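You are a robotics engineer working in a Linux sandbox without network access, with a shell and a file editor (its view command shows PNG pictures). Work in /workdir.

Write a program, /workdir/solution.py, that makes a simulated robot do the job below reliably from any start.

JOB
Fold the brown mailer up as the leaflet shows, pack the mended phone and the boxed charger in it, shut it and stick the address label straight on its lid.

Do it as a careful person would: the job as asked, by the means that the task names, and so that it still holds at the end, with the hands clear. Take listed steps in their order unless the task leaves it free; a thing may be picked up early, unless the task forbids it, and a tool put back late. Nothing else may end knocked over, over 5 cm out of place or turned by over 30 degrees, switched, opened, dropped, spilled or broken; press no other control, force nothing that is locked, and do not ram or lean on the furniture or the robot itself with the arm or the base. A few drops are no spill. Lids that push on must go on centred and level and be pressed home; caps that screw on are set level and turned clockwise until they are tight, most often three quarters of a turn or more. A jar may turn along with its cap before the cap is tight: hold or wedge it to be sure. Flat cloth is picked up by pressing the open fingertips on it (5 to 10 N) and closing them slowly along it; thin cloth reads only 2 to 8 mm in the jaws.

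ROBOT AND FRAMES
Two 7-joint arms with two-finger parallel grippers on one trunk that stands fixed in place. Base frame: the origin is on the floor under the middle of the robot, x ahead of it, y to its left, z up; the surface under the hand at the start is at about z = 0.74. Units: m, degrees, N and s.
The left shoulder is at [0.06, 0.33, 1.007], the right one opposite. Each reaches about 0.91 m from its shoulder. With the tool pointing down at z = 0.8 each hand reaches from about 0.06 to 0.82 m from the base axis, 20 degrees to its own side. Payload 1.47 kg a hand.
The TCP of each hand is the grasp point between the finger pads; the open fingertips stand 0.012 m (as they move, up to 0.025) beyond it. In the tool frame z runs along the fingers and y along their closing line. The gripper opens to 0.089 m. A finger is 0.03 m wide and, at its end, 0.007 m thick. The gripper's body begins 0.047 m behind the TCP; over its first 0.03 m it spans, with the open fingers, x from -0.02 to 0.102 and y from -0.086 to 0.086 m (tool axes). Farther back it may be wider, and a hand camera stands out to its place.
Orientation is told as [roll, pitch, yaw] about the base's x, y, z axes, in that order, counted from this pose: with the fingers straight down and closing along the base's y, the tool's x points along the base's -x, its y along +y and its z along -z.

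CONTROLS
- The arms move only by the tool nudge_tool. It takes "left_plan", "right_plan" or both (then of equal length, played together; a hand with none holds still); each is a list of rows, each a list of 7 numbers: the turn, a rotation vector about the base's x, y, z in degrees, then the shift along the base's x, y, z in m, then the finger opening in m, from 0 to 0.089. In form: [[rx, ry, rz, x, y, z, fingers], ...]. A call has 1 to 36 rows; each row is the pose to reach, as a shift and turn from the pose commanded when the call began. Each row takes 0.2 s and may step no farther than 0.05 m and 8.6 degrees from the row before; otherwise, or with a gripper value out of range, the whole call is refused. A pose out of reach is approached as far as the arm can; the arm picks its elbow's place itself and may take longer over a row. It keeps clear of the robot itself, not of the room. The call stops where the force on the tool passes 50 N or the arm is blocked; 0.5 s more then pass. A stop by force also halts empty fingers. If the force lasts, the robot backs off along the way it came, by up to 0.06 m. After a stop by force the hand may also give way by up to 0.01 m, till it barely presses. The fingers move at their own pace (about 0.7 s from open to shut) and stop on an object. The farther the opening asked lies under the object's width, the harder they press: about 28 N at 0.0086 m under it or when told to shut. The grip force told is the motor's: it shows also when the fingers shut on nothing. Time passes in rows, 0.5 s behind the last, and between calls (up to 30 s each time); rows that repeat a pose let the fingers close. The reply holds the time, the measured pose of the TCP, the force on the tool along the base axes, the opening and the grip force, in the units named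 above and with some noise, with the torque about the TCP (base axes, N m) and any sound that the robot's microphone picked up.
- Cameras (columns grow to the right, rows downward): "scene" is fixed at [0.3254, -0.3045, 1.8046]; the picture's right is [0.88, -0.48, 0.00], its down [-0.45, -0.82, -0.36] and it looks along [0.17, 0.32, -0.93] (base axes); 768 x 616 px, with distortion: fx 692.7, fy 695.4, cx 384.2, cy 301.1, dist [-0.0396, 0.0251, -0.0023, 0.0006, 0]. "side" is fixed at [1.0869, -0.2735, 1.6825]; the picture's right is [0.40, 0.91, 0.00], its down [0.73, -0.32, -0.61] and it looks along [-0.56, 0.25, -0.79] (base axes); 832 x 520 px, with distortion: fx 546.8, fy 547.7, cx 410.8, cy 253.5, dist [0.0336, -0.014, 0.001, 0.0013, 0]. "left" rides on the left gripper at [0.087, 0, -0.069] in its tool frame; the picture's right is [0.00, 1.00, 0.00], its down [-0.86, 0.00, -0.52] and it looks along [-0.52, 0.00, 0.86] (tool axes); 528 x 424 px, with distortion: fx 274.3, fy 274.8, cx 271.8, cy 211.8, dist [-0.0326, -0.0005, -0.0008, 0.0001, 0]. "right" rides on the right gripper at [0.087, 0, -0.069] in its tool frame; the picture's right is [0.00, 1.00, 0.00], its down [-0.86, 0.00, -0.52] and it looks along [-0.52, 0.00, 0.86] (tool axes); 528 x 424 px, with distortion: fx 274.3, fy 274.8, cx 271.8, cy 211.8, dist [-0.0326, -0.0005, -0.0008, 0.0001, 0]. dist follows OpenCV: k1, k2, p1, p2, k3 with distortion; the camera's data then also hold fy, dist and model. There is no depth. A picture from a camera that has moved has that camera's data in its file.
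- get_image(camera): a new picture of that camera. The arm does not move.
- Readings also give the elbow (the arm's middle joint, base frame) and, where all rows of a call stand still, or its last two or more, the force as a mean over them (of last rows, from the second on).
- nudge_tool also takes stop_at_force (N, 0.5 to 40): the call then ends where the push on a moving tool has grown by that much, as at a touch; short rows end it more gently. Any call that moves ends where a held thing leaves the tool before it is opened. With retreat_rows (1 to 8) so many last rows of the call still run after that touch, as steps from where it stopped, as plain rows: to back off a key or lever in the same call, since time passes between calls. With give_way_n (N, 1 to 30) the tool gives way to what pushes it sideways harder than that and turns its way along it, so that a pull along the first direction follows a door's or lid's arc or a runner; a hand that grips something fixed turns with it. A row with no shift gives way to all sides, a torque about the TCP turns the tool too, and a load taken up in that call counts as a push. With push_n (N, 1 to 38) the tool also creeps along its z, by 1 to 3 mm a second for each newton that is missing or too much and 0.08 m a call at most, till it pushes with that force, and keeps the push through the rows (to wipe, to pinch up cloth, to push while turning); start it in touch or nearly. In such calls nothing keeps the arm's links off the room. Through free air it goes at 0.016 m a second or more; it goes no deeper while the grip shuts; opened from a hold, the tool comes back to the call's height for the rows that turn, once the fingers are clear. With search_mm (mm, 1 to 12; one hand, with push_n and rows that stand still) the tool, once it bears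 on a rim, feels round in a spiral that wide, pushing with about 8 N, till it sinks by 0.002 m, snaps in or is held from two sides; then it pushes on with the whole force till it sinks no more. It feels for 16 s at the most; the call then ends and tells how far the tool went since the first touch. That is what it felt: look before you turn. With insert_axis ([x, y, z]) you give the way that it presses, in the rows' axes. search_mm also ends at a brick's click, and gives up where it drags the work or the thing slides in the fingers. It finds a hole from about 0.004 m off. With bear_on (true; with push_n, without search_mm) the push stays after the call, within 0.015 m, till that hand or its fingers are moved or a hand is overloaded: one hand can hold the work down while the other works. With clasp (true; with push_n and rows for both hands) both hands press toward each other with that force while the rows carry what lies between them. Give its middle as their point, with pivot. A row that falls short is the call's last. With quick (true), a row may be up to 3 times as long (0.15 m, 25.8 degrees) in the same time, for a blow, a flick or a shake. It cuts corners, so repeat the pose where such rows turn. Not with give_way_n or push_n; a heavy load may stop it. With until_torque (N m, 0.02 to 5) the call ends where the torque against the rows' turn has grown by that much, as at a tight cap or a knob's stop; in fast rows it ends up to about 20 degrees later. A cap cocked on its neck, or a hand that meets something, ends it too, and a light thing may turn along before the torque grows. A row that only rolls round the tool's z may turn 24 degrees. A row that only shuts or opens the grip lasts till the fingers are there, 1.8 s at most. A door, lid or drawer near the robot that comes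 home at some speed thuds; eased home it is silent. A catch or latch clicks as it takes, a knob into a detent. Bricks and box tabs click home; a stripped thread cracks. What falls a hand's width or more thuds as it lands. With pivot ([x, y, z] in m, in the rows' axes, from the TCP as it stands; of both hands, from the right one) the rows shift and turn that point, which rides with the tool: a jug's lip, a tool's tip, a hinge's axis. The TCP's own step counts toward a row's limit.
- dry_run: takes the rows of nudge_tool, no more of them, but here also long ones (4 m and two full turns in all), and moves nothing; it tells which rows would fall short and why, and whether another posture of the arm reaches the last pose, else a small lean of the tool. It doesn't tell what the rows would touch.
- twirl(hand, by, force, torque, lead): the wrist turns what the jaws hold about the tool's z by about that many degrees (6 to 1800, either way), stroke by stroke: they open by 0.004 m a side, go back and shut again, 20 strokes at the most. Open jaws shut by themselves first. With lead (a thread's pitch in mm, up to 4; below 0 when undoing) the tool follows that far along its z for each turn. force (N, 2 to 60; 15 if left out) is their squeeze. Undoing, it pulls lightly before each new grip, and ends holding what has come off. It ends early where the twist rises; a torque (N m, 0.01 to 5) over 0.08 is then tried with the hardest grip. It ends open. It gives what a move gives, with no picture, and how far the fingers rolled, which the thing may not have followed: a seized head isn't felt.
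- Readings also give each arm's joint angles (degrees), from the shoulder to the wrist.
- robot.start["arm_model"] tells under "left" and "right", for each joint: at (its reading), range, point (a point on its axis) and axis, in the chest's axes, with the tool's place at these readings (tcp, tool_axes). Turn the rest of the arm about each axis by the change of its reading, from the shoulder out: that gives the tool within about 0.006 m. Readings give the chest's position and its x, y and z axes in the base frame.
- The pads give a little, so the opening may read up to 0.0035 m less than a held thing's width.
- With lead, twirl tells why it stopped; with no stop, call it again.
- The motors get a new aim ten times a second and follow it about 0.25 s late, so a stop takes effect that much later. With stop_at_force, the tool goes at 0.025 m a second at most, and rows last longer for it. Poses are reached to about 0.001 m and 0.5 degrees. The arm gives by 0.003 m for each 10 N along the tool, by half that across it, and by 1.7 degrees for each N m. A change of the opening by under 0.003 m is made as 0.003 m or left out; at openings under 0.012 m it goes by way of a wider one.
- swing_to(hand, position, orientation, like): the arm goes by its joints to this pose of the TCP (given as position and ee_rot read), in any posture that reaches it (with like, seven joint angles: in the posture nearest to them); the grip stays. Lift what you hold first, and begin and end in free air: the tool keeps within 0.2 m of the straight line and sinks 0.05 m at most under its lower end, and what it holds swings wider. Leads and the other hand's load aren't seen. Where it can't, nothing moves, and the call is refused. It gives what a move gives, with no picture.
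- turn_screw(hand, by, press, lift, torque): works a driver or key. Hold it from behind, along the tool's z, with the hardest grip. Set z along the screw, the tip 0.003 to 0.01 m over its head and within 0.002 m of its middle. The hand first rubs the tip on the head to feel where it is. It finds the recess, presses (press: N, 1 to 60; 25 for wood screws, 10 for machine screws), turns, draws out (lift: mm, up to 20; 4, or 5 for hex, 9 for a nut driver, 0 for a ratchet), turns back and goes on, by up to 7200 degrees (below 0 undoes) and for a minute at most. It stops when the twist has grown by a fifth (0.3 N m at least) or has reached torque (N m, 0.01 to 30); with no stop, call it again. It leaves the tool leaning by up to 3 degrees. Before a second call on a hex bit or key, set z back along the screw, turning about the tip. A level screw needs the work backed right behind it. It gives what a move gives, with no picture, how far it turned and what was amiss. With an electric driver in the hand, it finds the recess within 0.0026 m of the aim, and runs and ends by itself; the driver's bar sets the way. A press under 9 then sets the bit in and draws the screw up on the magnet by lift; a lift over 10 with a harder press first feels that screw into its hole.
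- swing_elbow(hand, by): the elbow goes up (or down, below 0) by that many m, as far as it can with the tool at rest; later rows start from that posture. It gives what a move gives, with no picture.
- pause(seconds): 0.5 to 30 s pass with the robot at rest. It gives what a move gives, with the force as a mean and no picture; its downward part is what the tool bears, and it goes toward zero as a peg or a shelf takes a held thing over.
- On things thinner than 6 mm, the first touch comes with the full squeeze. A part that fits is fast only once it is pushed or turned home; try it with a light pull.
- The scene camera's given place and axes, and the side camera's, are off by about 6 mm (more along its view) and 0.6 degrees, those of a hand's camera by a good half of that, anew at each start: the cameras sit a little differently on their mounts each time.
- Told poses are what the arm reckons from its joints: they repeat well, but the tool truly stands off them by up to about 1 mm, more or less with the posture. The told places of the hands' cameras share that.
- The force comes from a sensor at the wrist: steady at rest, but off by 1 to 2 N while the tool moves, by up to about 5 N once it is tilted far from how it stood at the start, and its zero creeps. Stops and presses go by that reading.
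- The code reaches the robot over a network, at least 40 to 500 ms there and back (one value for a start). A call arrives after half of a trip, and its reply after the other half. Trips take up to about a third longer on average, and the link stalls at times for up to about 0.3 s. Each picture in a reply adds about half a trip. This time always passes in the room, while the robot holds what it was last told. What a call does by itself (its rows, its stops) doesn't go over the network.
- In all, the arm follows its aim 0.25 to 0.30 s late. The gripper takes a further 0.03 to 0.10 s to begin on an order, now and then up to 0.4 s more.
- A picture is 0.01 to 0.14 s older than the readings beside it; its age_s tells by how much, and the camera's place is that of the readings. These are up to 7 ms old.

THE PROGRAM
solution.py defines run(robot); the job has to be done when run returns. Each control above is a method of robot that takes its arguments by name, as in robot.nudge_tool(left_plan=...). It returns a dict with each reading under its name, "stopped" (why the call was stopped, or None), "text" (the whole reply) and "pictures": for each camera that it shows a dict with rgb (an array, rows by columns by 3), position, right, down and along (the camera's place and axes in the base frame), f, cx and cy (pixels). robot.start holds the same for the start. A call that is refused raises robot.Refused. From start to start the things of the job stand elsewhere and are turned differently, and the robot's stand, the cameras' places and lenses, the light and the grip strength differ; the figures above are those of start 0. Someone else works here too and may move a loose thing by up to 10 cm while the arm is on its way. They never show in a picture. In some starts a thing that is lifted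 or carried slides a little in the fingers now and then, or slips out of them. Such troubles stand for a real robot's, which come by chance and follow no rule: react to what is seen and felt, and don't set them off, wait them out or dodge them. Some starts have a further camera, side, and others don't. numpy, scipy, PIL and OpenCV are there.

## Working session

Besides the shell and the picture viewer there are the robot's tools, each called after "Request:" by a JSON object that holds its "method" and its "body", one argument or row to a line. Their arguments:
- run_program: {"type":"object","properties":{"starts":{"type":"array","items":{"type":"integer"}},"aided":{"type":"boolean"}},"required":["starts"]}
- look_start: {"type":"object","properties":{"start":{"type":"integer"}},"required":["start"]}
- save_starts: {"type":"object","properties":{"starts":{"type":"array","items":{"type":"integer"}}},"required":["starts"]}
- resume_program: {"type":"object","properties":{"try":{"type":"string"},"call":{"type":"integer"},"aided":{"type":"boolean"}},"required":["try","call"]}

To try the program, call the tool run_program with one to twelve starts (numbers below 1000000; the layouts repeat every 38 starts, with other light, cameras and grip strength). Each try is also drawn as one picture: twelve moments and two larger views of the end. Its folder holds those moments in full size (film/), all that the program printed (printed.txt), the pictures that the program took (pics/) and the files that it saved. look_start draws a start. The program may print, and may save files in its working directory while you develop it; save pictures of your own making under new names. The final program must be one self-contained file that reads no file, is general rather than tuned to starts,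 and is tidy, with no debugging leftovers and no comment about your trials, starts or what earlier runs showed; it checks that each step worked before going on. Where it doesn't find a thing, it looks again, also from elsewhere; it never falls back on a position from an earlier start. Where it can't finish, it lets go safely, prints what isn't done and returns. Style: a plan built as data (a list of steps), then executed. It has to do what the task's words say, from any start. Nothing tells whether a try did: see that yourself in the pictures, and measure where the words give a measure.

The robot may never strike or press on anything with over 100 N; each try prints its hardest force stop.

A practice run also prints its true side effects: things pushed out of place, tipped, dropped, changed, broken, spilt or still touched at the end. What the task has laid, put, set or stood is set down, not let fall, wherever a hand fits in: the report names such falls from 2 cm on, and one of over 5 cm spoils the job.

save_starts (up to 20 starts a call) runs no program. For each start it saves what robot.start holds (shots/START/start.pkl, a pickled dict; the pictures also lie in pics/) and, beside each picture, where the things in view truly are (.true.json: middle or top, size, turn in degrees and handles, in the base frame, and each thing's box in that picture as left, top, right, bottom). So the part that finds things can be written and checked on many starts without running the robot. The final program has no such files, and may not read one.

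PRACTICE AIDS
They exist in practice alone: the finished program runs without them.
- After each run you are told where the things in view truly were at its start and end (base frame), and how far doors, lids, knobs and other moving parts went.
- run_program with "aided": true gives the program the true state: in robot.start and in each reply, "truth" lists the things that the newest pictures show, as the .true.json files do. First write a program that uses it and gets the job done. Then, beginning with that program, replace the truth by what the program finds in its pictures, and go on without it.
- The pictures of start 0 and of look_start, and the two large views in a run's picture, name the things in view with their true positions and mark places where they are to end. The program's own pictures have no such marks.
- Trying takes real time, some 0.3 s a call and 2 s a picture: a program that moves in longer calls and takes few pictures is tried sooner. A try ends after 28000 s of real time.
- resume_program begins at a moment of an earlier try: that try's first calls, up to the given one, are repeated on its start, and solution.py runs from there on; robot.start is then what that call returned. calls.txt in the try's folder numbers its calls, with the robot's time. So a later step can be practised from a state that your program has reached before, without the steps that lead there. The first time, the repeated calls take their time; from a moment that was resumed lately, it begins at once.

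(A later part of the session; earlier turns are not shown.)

Request:
{"method": "run_program", "body": {
  "starts": [60,54,50,49],
  "aided": true
}}

```text
start 60: the program ran to its end; ended at 502 s after 365 calls; force stops 3, the hardest at 59 N; side effects: none; picture: runs/084_start60/film.png
truly, at the start (base frame, m): brown mailer middle [0.462, -0.033, 0.741], turned -138.0 degrees; mended phone middle [0.575, -0.401, 0.754], turned 117.0 degrees; brown mailer inside top [0.465, -0.036, 0.743], turned -138.0 degrees; boxed charger middle [0.68, -0.348, 0.756], turned 117.0 degrees; address label middle [0.5, 0.268, 0.815], turned -83.0 degrees; brown mailer right lid wing middle [0.492, -0.223, 0.741], turned to 0.0 degrees (shut 90.0, open 0.0); brown mailer left front ear middle [0.493, 0.102, 0.741], turned to -0.0 degrees (shut 90.0, open 0.0); brown mailer front wall middle [0.408, 0.028, 0.741], turned to 0.0 degrees (shut 90.0, open 0.0); brown mailer right back ear middle [0.432, -0.168, 0.741], turned to 0.0 degrees (shut 90.0, open 0.0); brown mailer left outer wall middle [0.555, 0.05, 0.741], turned to -0.0 degrees (shut 90.0, open 0.0); brown mailer left wall top middle [0.58, 0.072, 0.741], turned to -0.0 degrees (shut 90.0, open 0.0); brown mailer lid middle [0.57, -0.154, 0.741], turned to -0.0 degrees (shut 90.0, open 0.0); brown mailer tuck flap middle [0.621, -0.211, 0.741], turned to -0.0 degrees (shut 90.0, open 0.0); brown mailer left inner wall middle [0.605, 0.094, 0.741], turned to -0.0 degrees (shut 90.0, open 0.0); brown mailer back wall middle [0.517, -0.094, 0.741], turned to -0.0 degrees (shut 90.0, open 0.0); brown mailer right outer wall middle [0.37, -0.115, 0.741], turned to -0.0 degrees (shut 90.0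, open 0.0)
truly, at the end (base frame, m): brown mailer middle [0.312, 0.068, 0.741], turned -96.0 degrees; mended phone middle [0.575, -0.401, 0.754], turned 117.0 degrees; brown mailer inside top [0.316, 0.067, 0.743], turned -96.0 degrees; boxed charger middle [0.68, -0.348, 0.756], turned 117.0 degrees; address label middle [0.5, 0.268, 0.815], turned -83.0 degrees; brown mailer tuck flap middle [0.4, 0.059, 0.926], turned to -0.0 degrees (shut 90.0, open 0.0); brown mailer right lid wing middle [0.373, -0.043, 0.851], turned to 1.0 degrees (shut 90.0, open 0.0); brown mailer left lid wing middle [0.394, 0.164, 0.85], turned to -1.4 degrees (shut 90.0, open 0.0); brown mailer right inner wall middle [0.3, -0.056, 0.825], turned to 8.0 degrees (shut 90.0, open 0.0); brown mailer lid middle [0.383, 0.061, 0.851], turned to -3.1 degrees (shut 90.0, open 0.0); brown mailer right wall top middle [0.299, -0.063, 0.793], turned to 43.2 degrees (shut 90.0, open 0.0); brown mailer right back ear middle [0.337, -0.029, 0.774], turned to 79.1 degrees (shut 90.0, open 0.0); brown mailer right front ear middle [0.266, -0.022, 0.775], turned to 80.9 degrees (shut 90.0, open 0.0); brown mailer left front ear middle [0.284, 0.165, 0.775], turned to 80.1 degrees (shut 90.0, open 0.0); brown mailer right outer wall middle [0.301, -0.044, 0.765], turned to 51.2 degrees (shut 90.0, open 0.0); brown mailer left back ear middle [0.356, 0.159, 0.774], turned to 77.4 degrees (shut 90.0, open 0.0)
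truly, parts that move: brown mailer right lid wing turns from 90 (shut) to 0 (open) degrees: 0 at the start, 0 to 1.3 on the way, 1 at the end; brown mailer left front ear turns from 90 (shut) to 0 (open) degrees: -0 at the start, -4.6 to 154.7 on the way, 80.1 at the end; brown mailer front wall turns from 90 (shut) to 0 (open) degrees: 0 at the start, -0.1 to 137.1 on the way, 75.2 at the end; brown mailer right back ear turns from 90 (shut) to 0 (open) degrees: 0 at the start, -30.9 to 150 on the way, 79.1 at the end; brown mailer left outer wall turns from 90 (shut) to 0 (open) degrees: -0 at the start, -0 to 80.4 on the way, 29 at the end; brown mailer left wall top turns from 90 (shut) to 0 (open) degrees: -0 at the start, -0 to 0.1 on the way, 0 at the end; brown mailer lid turns from 90 (shut) to 0 (open) degrees: -0 at the start, -15.9 to 7.5 on the way, -3.1 at the end; brown mailer tuck flap turns from 90 (shut) to 0 (open) degrees: -0 at the start, -0 to -0 on the way, -0 at the end
find the things: done
crease the back wall: the blank does not follow the fingers
crease the back wall: done
stand the back wall up: done
stand the front wall up: done
fold the right front ear in: done
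fold the right back ear in: done
raise the right side: done
fold the left front ear in: done
fold the left back ear in: done
raise the left side: done
roll the right wall down and lock it: stopped in row 12 (right hand): the force on the tool passed its limit at 57 N (the readings are from after the stop); the commanded pose is now the measured one
roll the right wall down and lock it: stopped in row 12 (right hand): the force on the tool passed its limit at 59 N (the readings are from after the stop); the commanded pose is now the measured one
roll the right wall down and lock it: stopped in row 12 (right hand): the force on the tool passed its limit at 54 N (the readings are from after the stop); the commanded pose is now the measured one
Not done: roll the right wall down and lock it; roll the left wall down and lock it; set the box back from the edge; fold the left wing; fold the right wing; fold the tuck flap; pack the phone; pack the charger; shut the lid; stick the label on

start 54: the program ran to its end; ended at 436 s after 338 calls; force stops 3, the hardest at 60 N; side effects: none; picture: runs/084_start54/film.png
truly, at the start (base frame, m): brown mailer middle [0.535, 0.082, 0.741], turned -62.0 degrees; mended phone middle [0.671, -0.34, 0.754], turned -110.0 degrees; brown mailer inside top [0.538, 0.084, 0.743], turned -62.0 degrees; boxed charger middle [0.562, -0.299, 0.756], turned -110.0 degrees; address label middle [0.439, 0.382, 0.815], turned -83.0 degrees; brown mailer left front ear middle [0.411, 0.145, 0.741], turned to -0.0 degrees (shut 90.0, open 0.0); brown mailer left wall top middle [0.462, 0.222, 0.741], turned to -0.0 degrees (shut 90.0, open 0.0); brown mailer left outer wall middle [0.477, 0.192, 0.741], turned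 to -0.0 degrees (shut 90.0, open 0.0); brown mailer left inner wall middle [0.446, 0.251, 0.741], turned to -0.0 degrees (shut 90.0, open 0.0); brown mailer left back ear middle [0.554, 0.219, 0.741], turned to 0.0 degrees (shut 90.0, open 0.0); brown mailer front wall middle [0.462, 0.044, 0.741], turned to 0.0 degrees (shut 90.0, open 0.0); label feeder middle [0.498, 0.389, 0.777], turned -83.0 degrees; brown mailer back wall middle [0.607, 0.12, 0.741], turned to -0.0 degrees (shut 90.0, open 0.0); brown mailer right front ear middle [0.515, -0.055, 0.741], turned to -0.0 degrees (shut 90.0, open 0.0); brown mailer left lid wing middle [0.63, 0.25, 0.741], turned to 0.0 degrees (shut 90.0, open 0.0); brown mailer right inner wall middle [0.623, -0.087, 0.741], turned to -0.0 degrees (shut 90.0, open 0.0)
truly, at the end (base frame, m): brown mailer middle [0.376, 0.148, 0.741], turned -95.0 degrees; mended phone middle [0.671, -0.34, 0.754], turned -110.0 degrees; brown mailer inside top [0.38, 0.148, 0.743], turned -95.0 degrees; boxed charger middle [0.562, -0.299, 0.756], turned -110.0 degrees; address label middle [0.439, 0.382, 0.815], turned -83.0 degrees; brown mailer tuck flap middle [0.46, 0.141, 0.926], turned to -0.0 degrees (shut 90.0, open 0.0); brown mailer right lid wing middle [0.436, 0.038, 0.851], turned to 1.0 degrees (shut 90.0, open 0.0); brown mailer lid middle [0.446, 0.142, 0.851], turned to -0.6 degrees (shut 90.0, open 0.0); brown mailer right inner wall middle [0.364, 0.023, 0.825], turned to 7.9 degrees (shut 90.0, open 0.0); brown mailer left lid wing middle [0.456, 0.246, 0.851], turned to -1.4 degrees (shut 90.0, open 0.0); brown mailer right wall top middle [0.364, 0.017, 0.792], turned to 42.6 degrees (shut 90.0, open 0.0); brown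 mailer right back ear middle [0.401, 0.051, 0.774], turned to 78.6 degrees (shut 90.0, open 0.0); brown mailer right front ear middle [0.33, 0.06, 0.775], turned to 85.4 degrees (shut 90.0, open 0.0); brown mailer right outer wall middle [0.365, 0.036, 0.765], turned to 50.9 degrees (shut 90.0, open 0.0); brown mailer front wall middle [0.317, 0.154, 0.771], turned to 75.5 degrees (shut 90.0, open 0.0); brown mailer back wall middle [0.432, 0.143, 0.772], turned to 80.3 degrees (shut 90.0, open 0.0)
truly, parts that move: brown mailer left front ear turns from 90 (shut) to 0 (open) degrees: -0 at the start, -6.5 to 163.6 on the way, 119.1 at the end; brown mailer left wall top turns from 90 (shut) to 0 (open) degrees: -0 at the start, -0 to 0.1 on the way, 0.1 at the end; brown mailer left outer wall turns from 90 (shut) to 0 (open) degrees: -0 at the start, -0 to 82.6 on the way, 29.2 at the end; brown mailer left inner wall turns from 90 (shut) to 0 (open) degrees: -0 at the start, -0 to -0 on the way, 0 at the end; brown mailer left back ear turns from 90 (shut) to 0 (open) degrees: 0 at the start, -28.8 to 148.2 on the way, 100.7 at the end; brown mailer front wall turns from 90 (shut) to 0 (open) degrees: 0 at the start, -0.1 to 138 on the way, 75.5 at the end; brown mailer back wall turns from 90 (shut) to 0 (open) degrees: -0 at the start, -0 to 147.5 on the way, 80.3 at the end; brown mailer right front ear turns from 90 (shut) to 0 (open) degrees: -0 at the start, -6.5 to 164.9 on the way, 85.4 at the end
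find the things: done
crease the back wall: done
stand the back wall up: done
stand the front wall up: done
fold the right front ear in: done
fold the right back ear in: done
raise the right side: done
fold the left front ear in: done
fold the left back ear in: done
raise the left side: done
roll the right wall down and lock it: stopped in row 12 (right hand): the force on the tool passed its limit at 60 N (the readings are from after the stop); the commanded pose is now the measured one
roll the right wall down and lock it: stopped in row 12 (right hand): the force on the tool passed its limit at 57 N (the readings are from after the stop); the commanded pose is now the measured one
roll the right wall down and lock it: stopped in row 14 (right hand): the force on the tool passed its limit at 52 N (the readings are from after the stop); the commanded pose is now the measured one
Not done: roll the right wall down and lock it; roll the left wall down and lock it; set the box back from the edge; fold the left wing; fold the right wing; fold the tuck flap; pack the phone; pack the charger; shut the lid; stick the label on

start 50: the program ran to its end; ended at 1050 s after 618 calls; force stops 3, the hardest at 53 N; side effects: post label on the floor; post box on the floor; picture: runs/084_start50/film.png
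truly, at the start (base frame, m): brown mailer middle [0.586, -0.029, 0.741], turned -86.0 degrees; mended phone middle [0.789, -0.461, 0.754], turned -146.0 degrees; brown mailer inside top [0.59, -0.029, 0.743], turned -86.0 degrees; boxed charger middle [0.723, -0.364, 0.756], turned -146.0 degrees; address label middle [0.74, 0.292, 0.815], turned -113.0 degrees; brown mailer left front ear middle [0.498, 0.077, 0.741], turned to -0.0 degrees (shut 90.0, open 0.0); brown mailer front wall middle [0.505, -0.035, 0.741], turned to 0.0 degrees (shut 90.0, open 0.0); brown mailer left outer wall middle [0.577, 0.094, 0.741], turned to -0.0 degrees (shut 90.0, open 0.0); brown mailer left wall top middle [0.575, 0.128, 0.741], turned to -0.0 degrees (shut 90.0, open 0.0); brown mailer left inner wall middle [0.572, 0.161, 0.741], turned to -0.0 degrees (shut 90.0, open 0.0); brown mailer right inner wall middle [0.6, -0.22, 0.741], turned to -0.0 degrees (shut 90.0, open 0.0); brown mailer left back ear middle [0.658, 0.089, 0.741], turned to 0.0 degrees (shut 90.0, open 0.0); brown mailer right front ear middle [0.514, -0.148, 0.741], turned to -0.0 degrees (shut 90.0, open 0.0); brown mailer right wall top middle [0.598, -0.187, 0.741], turned to -0.0 degrees (shut 90.0, open 0.0); brown mailer back wall middle [0.668, -0.023, 0.741], turned to -0.0 degrees (shut 90.0, open 0.0); brown mailer right outer wall middle [0.595, -0.153, 0.741], turned to -0.0 degrees (shut 90.0, open 0.0)
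truly, at the end (base frame, m): brown mailer middle [0.353, -0.106, 0.001], turned -99.0 degrees; mended phone middle [0.333, -0.094, 0.011], turned 171.0 degrees; brown mailer inside top [0.357, -0.106, 0.003], turned -99.0 degrees; boxed charger middle [0.319, -0.11, 0.029], turned -99.0 degrees; address label middle [0.432, 0.19, 0.0], turned 90.0 degrees
truly, parts that move: brown mailer left front ear turns from 90 (shut) to 0 (open) degrees: -0 at the start, -16.1 to 165.2 on the way, 89.5 at the end; brown mailer front wall turns from 90 (shut) to 0 (open) degrees: 0 at the start, -0.2 to 142.4 on the way, 89.5 at the end; brown mailer left outer wall turns from 90 (shut) to 0 (open) degrees: -0 at the start, -0 to 90.4 on the way, 89.7 at the end; brown mailer left wall top turns from 90 (shut) to 0 (open) degrees: -0 at the start, -4.4 to 99.3 on the way, 78.2 at the end; brown mailer left inner wall turns from 90 (shut) to 0 (open) degrees: -0 at the start, -0 to 120.8 on the way, 101 at the end; brown mailer right inner wall turns from 90 (shut) to 0 (open) degrees: -0 at the start, -0 to 109.8 on the way, 72.4 at the end; brown mailer left back ear turns from 90 (shut) to 0 (open) degrees: 0 at the start, -28 to 148.4 on the way, 89.5 at the end; brown mailer right front ear turns from 90 (shut) to 0 (open) degrees: -0 at the start, -16.1 to 170.4 on the way, 89.7 at the end
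find the things: done
crease the back wall: done
stand the back wall up: done
stand the front wall up: done
fold the right front ear in: stopped in row 6 (left hand): the force on the tool passed its limit at 50 N (the readings are from after the stop); the commanded pose is now the measured one
fold the right front ear in: done
fold the right back ear in: done
raise the right side: done
fold the left front ear in: done
fold the left back ear in: done
raise the left side: done
roll the right wall down and lock it: stopped in row 14 (right hand): the force on the tool passed its limit at 53 N (the readings are from after the stop); the commanded pose is now the measured one
roll the right wall down and lock it: stopped in row 14 (right hand): the force on the tool passed its limit at 50 N (the readings are from after the stop); the commanded pose is now the measured one
roll the right wall down and lock it: done
roll the left wall down and lock it: done
set the box back from the edge: done
fold the left wing: done
fold the right wing: done
fold the tuck flap: done
pack the phone: done
pack the charger: done
shut the lid: not folded far enough: lid, tuck flap
shut the lid: done
stick the label on: it found no way there; nothing moved
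stick the label on: done

start 49: the program crashed; ended at 471 s after 369 calls; force stops 0; side effects: none; picture: runs/084_start49/film.png
truly, at the start (base frame, m): brown mailer middle [0.591, 0.041, 0.741], turned -93.0 degrees; mended phone middle [0.645, -0.285, 0.754], turned -105.0 degrees; brown mailer inside top [0.595, 0.04, 0.743], turned -93.0 degrees; boxed charger middle [0.532, -0.254, 0.756], turned -105.0 degrees; address label middle [0.581, 0.311, 0.815], turned -56.0 degrees; brown mailer right front ear middle [0.506, -0.068, 0.741], turned to -0.0 degrees (shut 90.0, open 0.0); brown mailer right inner wall middle [0.582, -0.15, 0.741], turned to -0.0 degrees (shut 90.0, open 0.0); brown mailer left front ear middle [0.516, 0.157, 0.741], turned to -0.0 degrees (shut 90.0, open 0.0); brown mailer right wall top middle [0.584, -0.117, 0.741], turned to -0.0 degrees (shut 90.0, open 0.0); brown mailer right outer wall middle [0.586, -0.083, 0.741], turned to -0.0 degrees (shut 90.0, open 0.0); yellow job board middle [0.592, -0.27, 0.743], turned -105.0 degrees; brown mailer left wall top middle [0.599, 0.198, 0.741], turned to -0.0 degrees (shut 90.0, open 0.0); brown mailer left outer wall middle [0.597, 0.164, 0.741], turned to -0.0 degrees (shut 90.0, open 0.0); brown mailer left inner wall middle [0.6, 0.231, 0.741], turned to -0.0 degrees (shut 90.0, open 0.0); brown mailer front wall middle [0.51, 0.044, 0.741], turned to 0.0 degrees (shut 90.0, open 0.0); label feeder middle [0.631, 0.344, 0.777], turned -56.0 degrees
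truly, at the end (base frame, m): brown mailer middle [0.417, 0.143, 0.741], turned -96.0 degrees; mended phone middle [0.643, -0.288, 0.754], turned -102.0 degrees; brown mailer inside top [0.421, 0.142, 0.743], turned -96.0 degrees; boxed charger middle [0.529, -0.263, 0.756], turned -102.0 degrees; address label middle [0.581, 0.311, 0.815], turned -56.0 degrees; brown mailer right inner wall middle [0.403, 0.017, 0.798], turned to 64.4 degrees (shut 90.0, open 0.0); brown mailer right lid wing middle [0.473, 0.031, 0.851], turned to 1.4 degrees (shut 90.0, open 0.0); brown mailer tuck flap middle [0.489, 0.135, 0.927], turned to 0.2 degrees (shut 90.0, open 0.0); brown mailer right wall top middle [0.401, -0.004, 0.775], turned to 43.5 degrees (shut 90.0, open 0.0); brown mailer right outer wall middle [0.404, 0.023, 0.757], turned to 29.9 degrees (shut 90.0, open 0.0); brown mailer right front ear middle [0.368, 0.055, 0.776], turned to 83.4 degrees (shut 90.0, open 0.0); brown mailer right back ear middle [0.444, 0.04, 0.775], turned to 65.1 degrees (shut 90.0, open 0.0); brown mailer lid middle [0.485, 0.135, 0.851], turned to 11.2 degrees (shut 90.0, open 0.0); brown mailer back wall middle [0.476, 0.136, 0.771], turned to 76.0 degrees (shut 90.0, open 0.0); brown mailer front wall middle [0.357, 0.149, 0.77], turned to 72.7 degrees (shut 90.0, open 0.0); brown mailer left lid wing middle [0.497, 0.239, 0.851], turned to -1.2 degrees (shut 90.0, open 0.0)
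truly, parts that move: brown mailer right front ear turns from 90 (shut) to 0 (open) degrees: -0 at the start, -11.8 to 166.9 on the way, 83.4 at the end; brown mailer right inner wall turns from 90 (shut) to 0 (open) degrees: -0 at the start, -0 to 109.9 on the way, 64.4 at the end; brown mailer left front ear turns from 90 (shut) to 0 (open) degrees: -0 at the start, -11.8 to 164.5 on the way, 84.9 at the end; brown mailer right wall top turns from 90 (shut) to 0 (open) degrees: -0 at the start, -0 to 80.2 on the way, 43.5 at the end; brown mailer right outer wall turns from 90 (shut) to 0 (open) degrees: -0 at the start, -0 to 90.4 on the way, 29.9 at the end; brown mailer left wall top turns from 90 (shut) to 0 (open) degrees: -0 at the start, -0 to 0.3 on the way, 0.2 at the end; brown mailer left outer wall turns from 90 (shut) to 0 (open) degrees: -0 at the start, -0 to 82.4 on the way, 16.5 at the end; brown mailer left inner wall turns from 90 (shut) to 0 (open) degrees: -0 at the start, -0 to -0 on the way, -0 at the end
r wall, right wall top, right inner wall
Traceback (most recent call last):
  File "solution.py", line 1071, in attempt
    step.action(job, *step.arguments)
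    ~~~~~~~~~~~^^^^^^^^^^^^^^^^^^^^^^
  File "solution.py", line 761, in roll_side
    arms.go(hand, *itertools.starmap(straddling, ((60, 30, 45), (90, 30, 45), (105, 30, 41), (120, 30, 39), (135, 31, 38),
    ~~~~~~~^^^^^^^^^^^^^^^^^^^^^^^^^^^^^^^^^^^^^^^^^^^^^^^^^^^^^^^^^^^^^^^^^^^^^^^^^^^^^^^^^^^^^^^^^^^^^^^^^^^^^^^^^^^^^^^
  File "solution.py", line 221, in go
    return self.move({hand: way}, **options)
           ~~~~~~~~~^^^^^^^^^^^^^^^^^^^^^^^^
  File "solution.py", line 215, in move
    raise Trouble(why)
<run_path>.Trouble: out of reach, approached as far as the arm can: row 1 (row 1: the arm would meet the other arm; short by 0.005 m and 3.0 degrees)

During handling of the above exception, another exception occurred:

Traceback (most recent call last):
  File "solution.py", line 1184, in run
    t=time.time(); _run(robot if globals().get('FAKE') else Spy(robot)); log('real',time.time()-t)
                   ~~~~^^^^^^^^^^^^^^^^^^^^^^^^^^^^^^^^^^^^^^^^^^^^^^^^
  File "solution.py", line 1084, in run
    amiss = attempt(job, step)
  File "solution.py", line 1180, in attempt
    log('==',step.name); amiss=_attempt(job,step)
                               ~~~~~~~~^^^^^^^^^^
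  File "solution.py", line 1074, in attempt
    job.clear()
    ~~~~~~~~~^^
  File "solution.py", line 364, in clear
    arms.settle(hand, back, at_height(back, max(190, back[2] - TABLE)), step=15)
    ~~~~~~~~~~~^^^^^^^^^^^^^^^^^^^^^^^^^^^^^^^^^^^^^^^^^^^^^^^^^^^^^^^^^^^^^^^^^
  File "solution.py", line 225, in settle
    self.go(hand, *way, dwell=1, **options)
    ~~~~~~~^^^^^^^^^^^^^^^^^^^^^^^^^^^^^^^^
  File "solution.py", line 221, in go
    return self.move({hand: way}, **options)
           ~~~~~~~~~^^^^^^^^^^^^^^^^^^^^^^^^
  File "solution.py", line 215, in move
    raise Trouble(why)
<run_path>.Trouble: stopped in row 12 (right hand): the arm was blocked (hand on the other arm); the commanded pose is now the measured one
```

```bash
cd /workdir; cut -c1-215 runs/084_start60/log.txt | sed 's/; the commanded pose is now the measured one//' | tail -n +6
```

```text
  4    24s track [] 462.2 -32.6 -48.0 t0   | l -90 98 190 F0.0 -0.1 -0.2 o88.7 | r 163 -128 190 F0.0 -0.5 0.3 o88.7
== crease the back wall
  5    31s track [crease_back_wall/drag_blank] 462.2 -32.6 -48.2 t0   | l -126 99 190 F-0.2 -0.2 0.0 o88.7 | r 112 -115 190 F0.5 -0.2 0.1 o88.7
  6    34s track [crease_back_wall/drag_blank] 462.2 -32.6 -48.2 t0   | l -46 90 45 F-0.2 -0.3 -0.2 o0.0 | r 36 -93 45 F0.2 0.1 0.2 o0.0
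  7    44s track [crease_back_wall/drag_blank] 411.0 -19.0 -27.4 t0   | l -58 88 43 F0.1 0.2 -0.1 o0.0 | r 34 -90 45 F0.2 -0.5 0.1 o0.0
  8    47s track [crease_back_wall/drag_blank] 410.9 -18.9 -27.4 t0   | l -28 96 45 F-0.1 -0.1 0.1 o0.0 | r 19 -99 45 F0.1 -0.5 0.1 o0.0
  9    55s track [crease_back_wall/drag_blank] 385.0 -17.6 -14.2 t0   | l -37 95 43 F0.1 -0.2 0.0 o0.0 | r 18 -98 44 F0.4 -0.5 0.1 o0.0
 10    59s track [crease_back_wall/drag_blank] 385.0 -17.7 -14.3 t0   | l -17 100 46 F0.1 -0.3 -0.2 o0.0 | r 7 -99 45 F0.4 -0.4 0.3 o0.0
 11    66s track [crease_back_wall/drag_blank] 374.8 -19.0 -8.9 t0   | l -23 99 44 F0.3 -0.2 -0.3 o0.0 | r 6 -99 44 F0.3 -0.6 0.2 o0.0
 12    69s track [crease_back_wall/drag_blank] 374.7 -19.0 -9.0 t0   | l -13 100 45 F-0.1 -0.4 -0.2 o0.0 | r 4 -100 46 F0.0 -0.7 0.3 o0.0
 13    77s track [crease_back_wall/drag_blank] 366.6 -20.2 -5.1 t0   | l -18 99 43 F-0.1 0.3 -0.1 o0.0 | r 3 -100 44 F0.4 -0.1 0.2 o0.0
   AMISS the blank does not follow the fingers
== crease the back wall
 14    96s track [crease_back_wall/drag_blank] 362.1 -20.0 -2.4 t0   | l -10 160 190 F0.2 -0.1 0.1 o0.0 | r -10 -160 189 F0.6 -0.5 0.0 o0.0
 15    99s track [crease_back_wall/drag_blank] 362.1 -20.0 -2.4 t0   | l -8 100 45 F0.2 0.1 0.2 o0.0 | r -3 -100 45 F0.1 -0.5 0.4 o0.0
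 16   107s track [crease_back_wall/drag_blank] 359.9 -20.0 -1.2 t0   | l -11 100 43 F0.0 0.0 0.0 o0.0 | r -3 -100 43 F0.1 -0.5 -0.5 o0.0
 17   120s track [crease_back_wall] 361.7 -18.9 -1.0 t0   | l -136 44 20 F-0.7 -0.1 0.5 o0.0 | r 96 -49 4 F-3.5 -3.0 19.7 o50.5
   note[crease_back_wall/lift/settle/go/move]: ['stopped in row 3 (right hand): the held thing left the tool']
 18   145s track [] 362.4 -17.1 -2.0 t0 B=35  | l -80 43 105 F-0.7 0.2 0.4 o0.0 | r 40 -170 190 F0.7 -0.4 0.1 o0.0
== stand the back wall up
 19   159s track [stand_back_wall] 362.6 -18.0 -2.2 t0 B=35  | l -29 -20 9 F-3.0 6.6 22.5 o0.0 | r 150 -104 200 F0.6 -0.5 0.4 o0.0
 20   183s track [] 362.4 -18.6 -2.0 t0 B=81 lbe=-12  | l -69 20 129 F-0.5 0.5 0.6 o0.0 | r -6 -212 185 F0.6 -0.1 0.0 o0.0
== stand the front wall up
 21   196s track [stand_front_wall/take_base] 362.4 -18.6 -2.0 t0 B=81 rbe=-12  | l -136 43 30 F-0.4 -0.1 0.5 o0.0 | r 23 -200 200 F0.8 0.0 0.1 o0.0
 22   204s track [stand_front_wall/take_base] 362.6 -17.9 -2.0 t0 B=78 lbe=-12 rbe=-12  | l -136 43 30 F-0.4 0.1 0.6 o0.0 | r 18 -48 3 F-3.7 -3.4 18.1 o45.0
   note[release_base/lift/settle/go/move]: ['stopped in row 3 (right hand): the held thing left the tool']
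 23   223s track [] 366.4 -17.0 -4.0 t0 F=75 B=78 lbe=-12  | l -81 104 104 F-0.6 0.1 0.3 o0.0 | r 23 -201 200 F0.1 0.0 -0.1 o0.0
== fold the right front ear in
 24   231s track [ready_side/carry/take_front_wall] 366.0 -17.0 -4.0 t0 lbe=-12 rbe=-12  | l 18 200 200 F0.2 0.6 0.2 o0.0 | r 32 -198 200 F0.0 -0.2 0.1 o0.0
 25   239s track [ready_side/carry/take_front_wall] 360.9 -16.8 -4.0 t0 F=82 B=76 lbe=-12  | l -62 54 38 F-3.6 5.4 16.1 o2.8 | r 32 -198 200 F0.3 -0.4 0.4 o0.0
 26   248s track [fold_ear/ready_side/carry] 306.0 40.9 0.0 t0 lbe=-12 rbe=-12  | l 79 201 200 F0.0 0.0 0.5 o26.0 | r 79 -257 200 F0.3 -0.4 -0.1 o0.0
 27   251s track [ready_side/take_base] 306.0 40.9 0.0 t0 lbe=-12 rbe=-12  | l 79 200 200 F0.0 0.1 0.3 o26.0 | r 79 -258 200 F0.6 -0.6 -0.1 o0.0
 28   259s track [ready_side/take_base] 306.2 40.9 0.0 t0 F=75 B=74 lbe=-12 rbe=-12  | l 0 34 2 F-6.5 2.9 21.1 o45.9 | r 78 -258 200 F0.2 -0.3 0.1 o0.0
 29   271s track [] 307.6 40.4 0.4 t0 F=68 B=74 rfe=81 lbe=-12 rbe=-12  | l 1 34 2 F-3.0 2.9 19.8 o45.9 | r -15 -159 68 F0.3 -1.7 -0.2 o0.0
== fold the right back ear in
 30   281s track [] 307.6 40.4 0.4 t0 F=70 B=71 rfe=81 lbe=-12 rbe=78  | l 0 34 2 F-3.0 3.1 19.8 o45.6 | r 10 -159 68 F0.1 -1.0 0.0 o0.0
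== raise the right side
   note[raise_side/settle/go/move]: ["right hand out of reach, approached as far as the arm can: row 6 (row 6: the arm would meet the robot's body; short by 0.006 m and 0.0 degrees)"]
   note[raise_side/settle/go/move]: ["right hand out of reach, approached as far as the arm can: row 1 (row 1: the arm would meet the robot's body; short by 0.005 m and 0.0 degrees)"]
   note[raise_side/go/move]: ["right hand out of reach, approached as far as the arm can: row 3 (row 3: the arm would meet the robot's body; short by 0.005 m and 0.0 degrees)"]
 31   300s track [] 309.4 40.7 1.0 t0 F=70 B=71 rfe=81 lbe=-12 rbe=78  | l 1 35 3 F-0.4 3.3 18.9 o45.6 | r -71 -143 141 F0.2 1.7 -0.1 o0.0
== fold the left front ear in
   note[release_base/lift/settle/go/move]: ['stopped in row 3 (left hand): the held thing left the tool']
 32   312s track [ready_side/carry/take_front_wall] 308.8 40.9 1.0 t0 lbe=-12  | l 76 201 200 F0.2 0.1 0.1 o0.0 | r 71 -282 200 F-0.1 0.0 0.2 o0.0
 33   318s track [ready_side/carry/take_front_wall] 302.9 40.4 1.0 t2 F=78 B=71 rfe=81 lbe=-12 rbe=78  | l -67 55 37 F-0.3 0.4 2.5 o2.8 | r 71 -282 200 F0.0 0.1 0.1 o0.0
 34   326s track [fold_ear/ready_side/carry] 306.0 -39.9 0.0 t0 lbe=-12 rbe=78 ro=38  | l 80 200 200 F0.0 0.1 0.3 o26.0 | r 79 -200 200 F0.3 0.6 0.0 o0.0
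 35   330s track [ready_side/take_base] 306.0 -39.9 0.0 t0 lbe=-12 rbe=78 ro=38  | l 79 200 199 F0.1 0.0 0.3 o26.0 | r 79 -200 200 F0.3 -0.3 0.4 o0.0
 36   338s track [ready_side/take_base] 306.8 -39.8 0.0 t0 F=75 B=71 rfe=81 lbe=-12 rbe=78 ro=38  | l 79 200 199 F0.0 0.4 0.3 o26.0 | r 16 -49 3 F-5.5 -2.2 18.9 o45.3
 37   351s track [] 308.4 -39.4 -0.4 t0 F=68 B=71 lfe=80 rfe=81 lbe=-12 rbe=78 ro=38  | l -14 160 69 F-1.2 -1.6 2.1 o0.0 | r 17 -49 2 F-4.3 -2.4 19.7 o45.3
== fold the left back ear in
 38   361s track [] 308.4 -39.0 -0.2 t0 F=70 B=69 lfe=80 rfe=81 lbe=78 rbe=78 ro=38  | l 11 159 68 F-1.8 -1.5 2.3 o0.0 | r 16 -49 3 F-2.4 -1.9 19.0 o45.0
== raise the left side
   note[raise_side/settle/go/move]: ["left hand out of reach, approached as far as the arm can: row 6 (row 6: the arm would meet the robot's body; short by 0.004 m and 0.0 degrees)"]
   note[raise_side/settle/go/move]: ["left hand out of reach, approached as far as the arm can: row 1 (row 1: the arm would meet the robot's body; short by 0.004 m and 0.0 degrees)"]
 39   379s track [] 309.5 -39.2 0.0 t0 F=70 B=69 lid=-2 lfe=80 rfe=81 rbe=77 ro=38  | l -71 144 141 F0.1 0.5 0.2 o0.0 | r 17 -49 2 F-1.3 -2.7 20.2 o45.3
== roll the right wall down and lock it
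   note[release_base/lift/settle/go/move]: ['stopped in row 3 (right hand): the held thing left the tool']
 40   387s track [roll_side/take_ears] 309.3 -39.3 -0.3 t0 lid=-2 lbe=78 rbe=77 lo=38 ro=38  | l 75 201 200 F0.2 0.2 0.1 o0.0 | r 76 -200 200 F0.4 -0.2 0.3 o0.0
 41   401s track [roll_side/take_ears] 309.3 -39.3 -1.0 t0 F=92 B=89 lid=-4 lfe=110 lbe=102 lo=32  | l -2 77 40 F-4.8 0.8 24.8 o17.0 | r 77 -199 200 F0.5 -0.4 0.1 o0.0
   note[roll_side/go/move]: ['stopped in row 12 (right hand): the force on the tool passed its limit at 57 N (the readings are from after the stop)']
   AMISS stopped in row 12 (right hand): the force on the tool passed its limit at 57 N (the readings are from after the stop)
== roll the right wall down and lock it
 42   424s track [roll_side/take_ears] 314.1 22.1 -2.0 t0 lid=-3 rfe=81 lbe=77 rbe=78 ro=50 rt=40 ri=7  | l 75 200 200 F-0.3 0.0 0.6 o0.0 | r 8 -89 185 F-0.1 -0.1 0.0 o34.7
 43   437s track [roll_side/take_ears] 311.9 18.0 -4.0 t0 F=93 B=89 lid=-5 lfe=102 lbe=94 lo=28 ri=7  | l 0 80 41 F-1.6 5.5 25.8 o17.7 | r 6 -150 185 F0.2 -0.3 0.3 o34.7
   note[roll_side/go/move]: ['stopped in row 12 (right hand): the force on the tool passed its limit at 59 N (the readings are from after the stop)']
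   AMISS stopped in row 12 (right hand): the force on the tool passed its limit at 59 N (the readings are from after the stop)
== roll the right wall down and lock it
 44   460s track [roll_side/take_ears] 314.3 44.0 -4.0 t0 lid=-3 rfe=81 rbe=78 ro=50 rt=43 ri=7  | l 73 200 200 F0.3 0.1 0.3 o0.0 | r 7 -93 188 F0.2 0.0 -0.2 o35.3
 45   474s track [roll_side/take_ears] 312.8 41.1 -6.0 t0 F=92 B=90 lid=-7 lfe=100 lbe=93 lo=28 ri=7 lw=-2  | l -0 81 41 F-2.8 6.5 27.1 o18.0 | r 6 -120 188 F-0.1 0.4 0.1 o35.3
   note[roll_side/go/move]: ['stopped in row 12 (right hand): the force on the tool passed its limit at 54 N (the readings are from after the stop)']
   AMISS stopped in row 12 (right hand): the force on the tool passed its limit at 54 N (the readings are from after the stop)
real 1488.9193377494812
```

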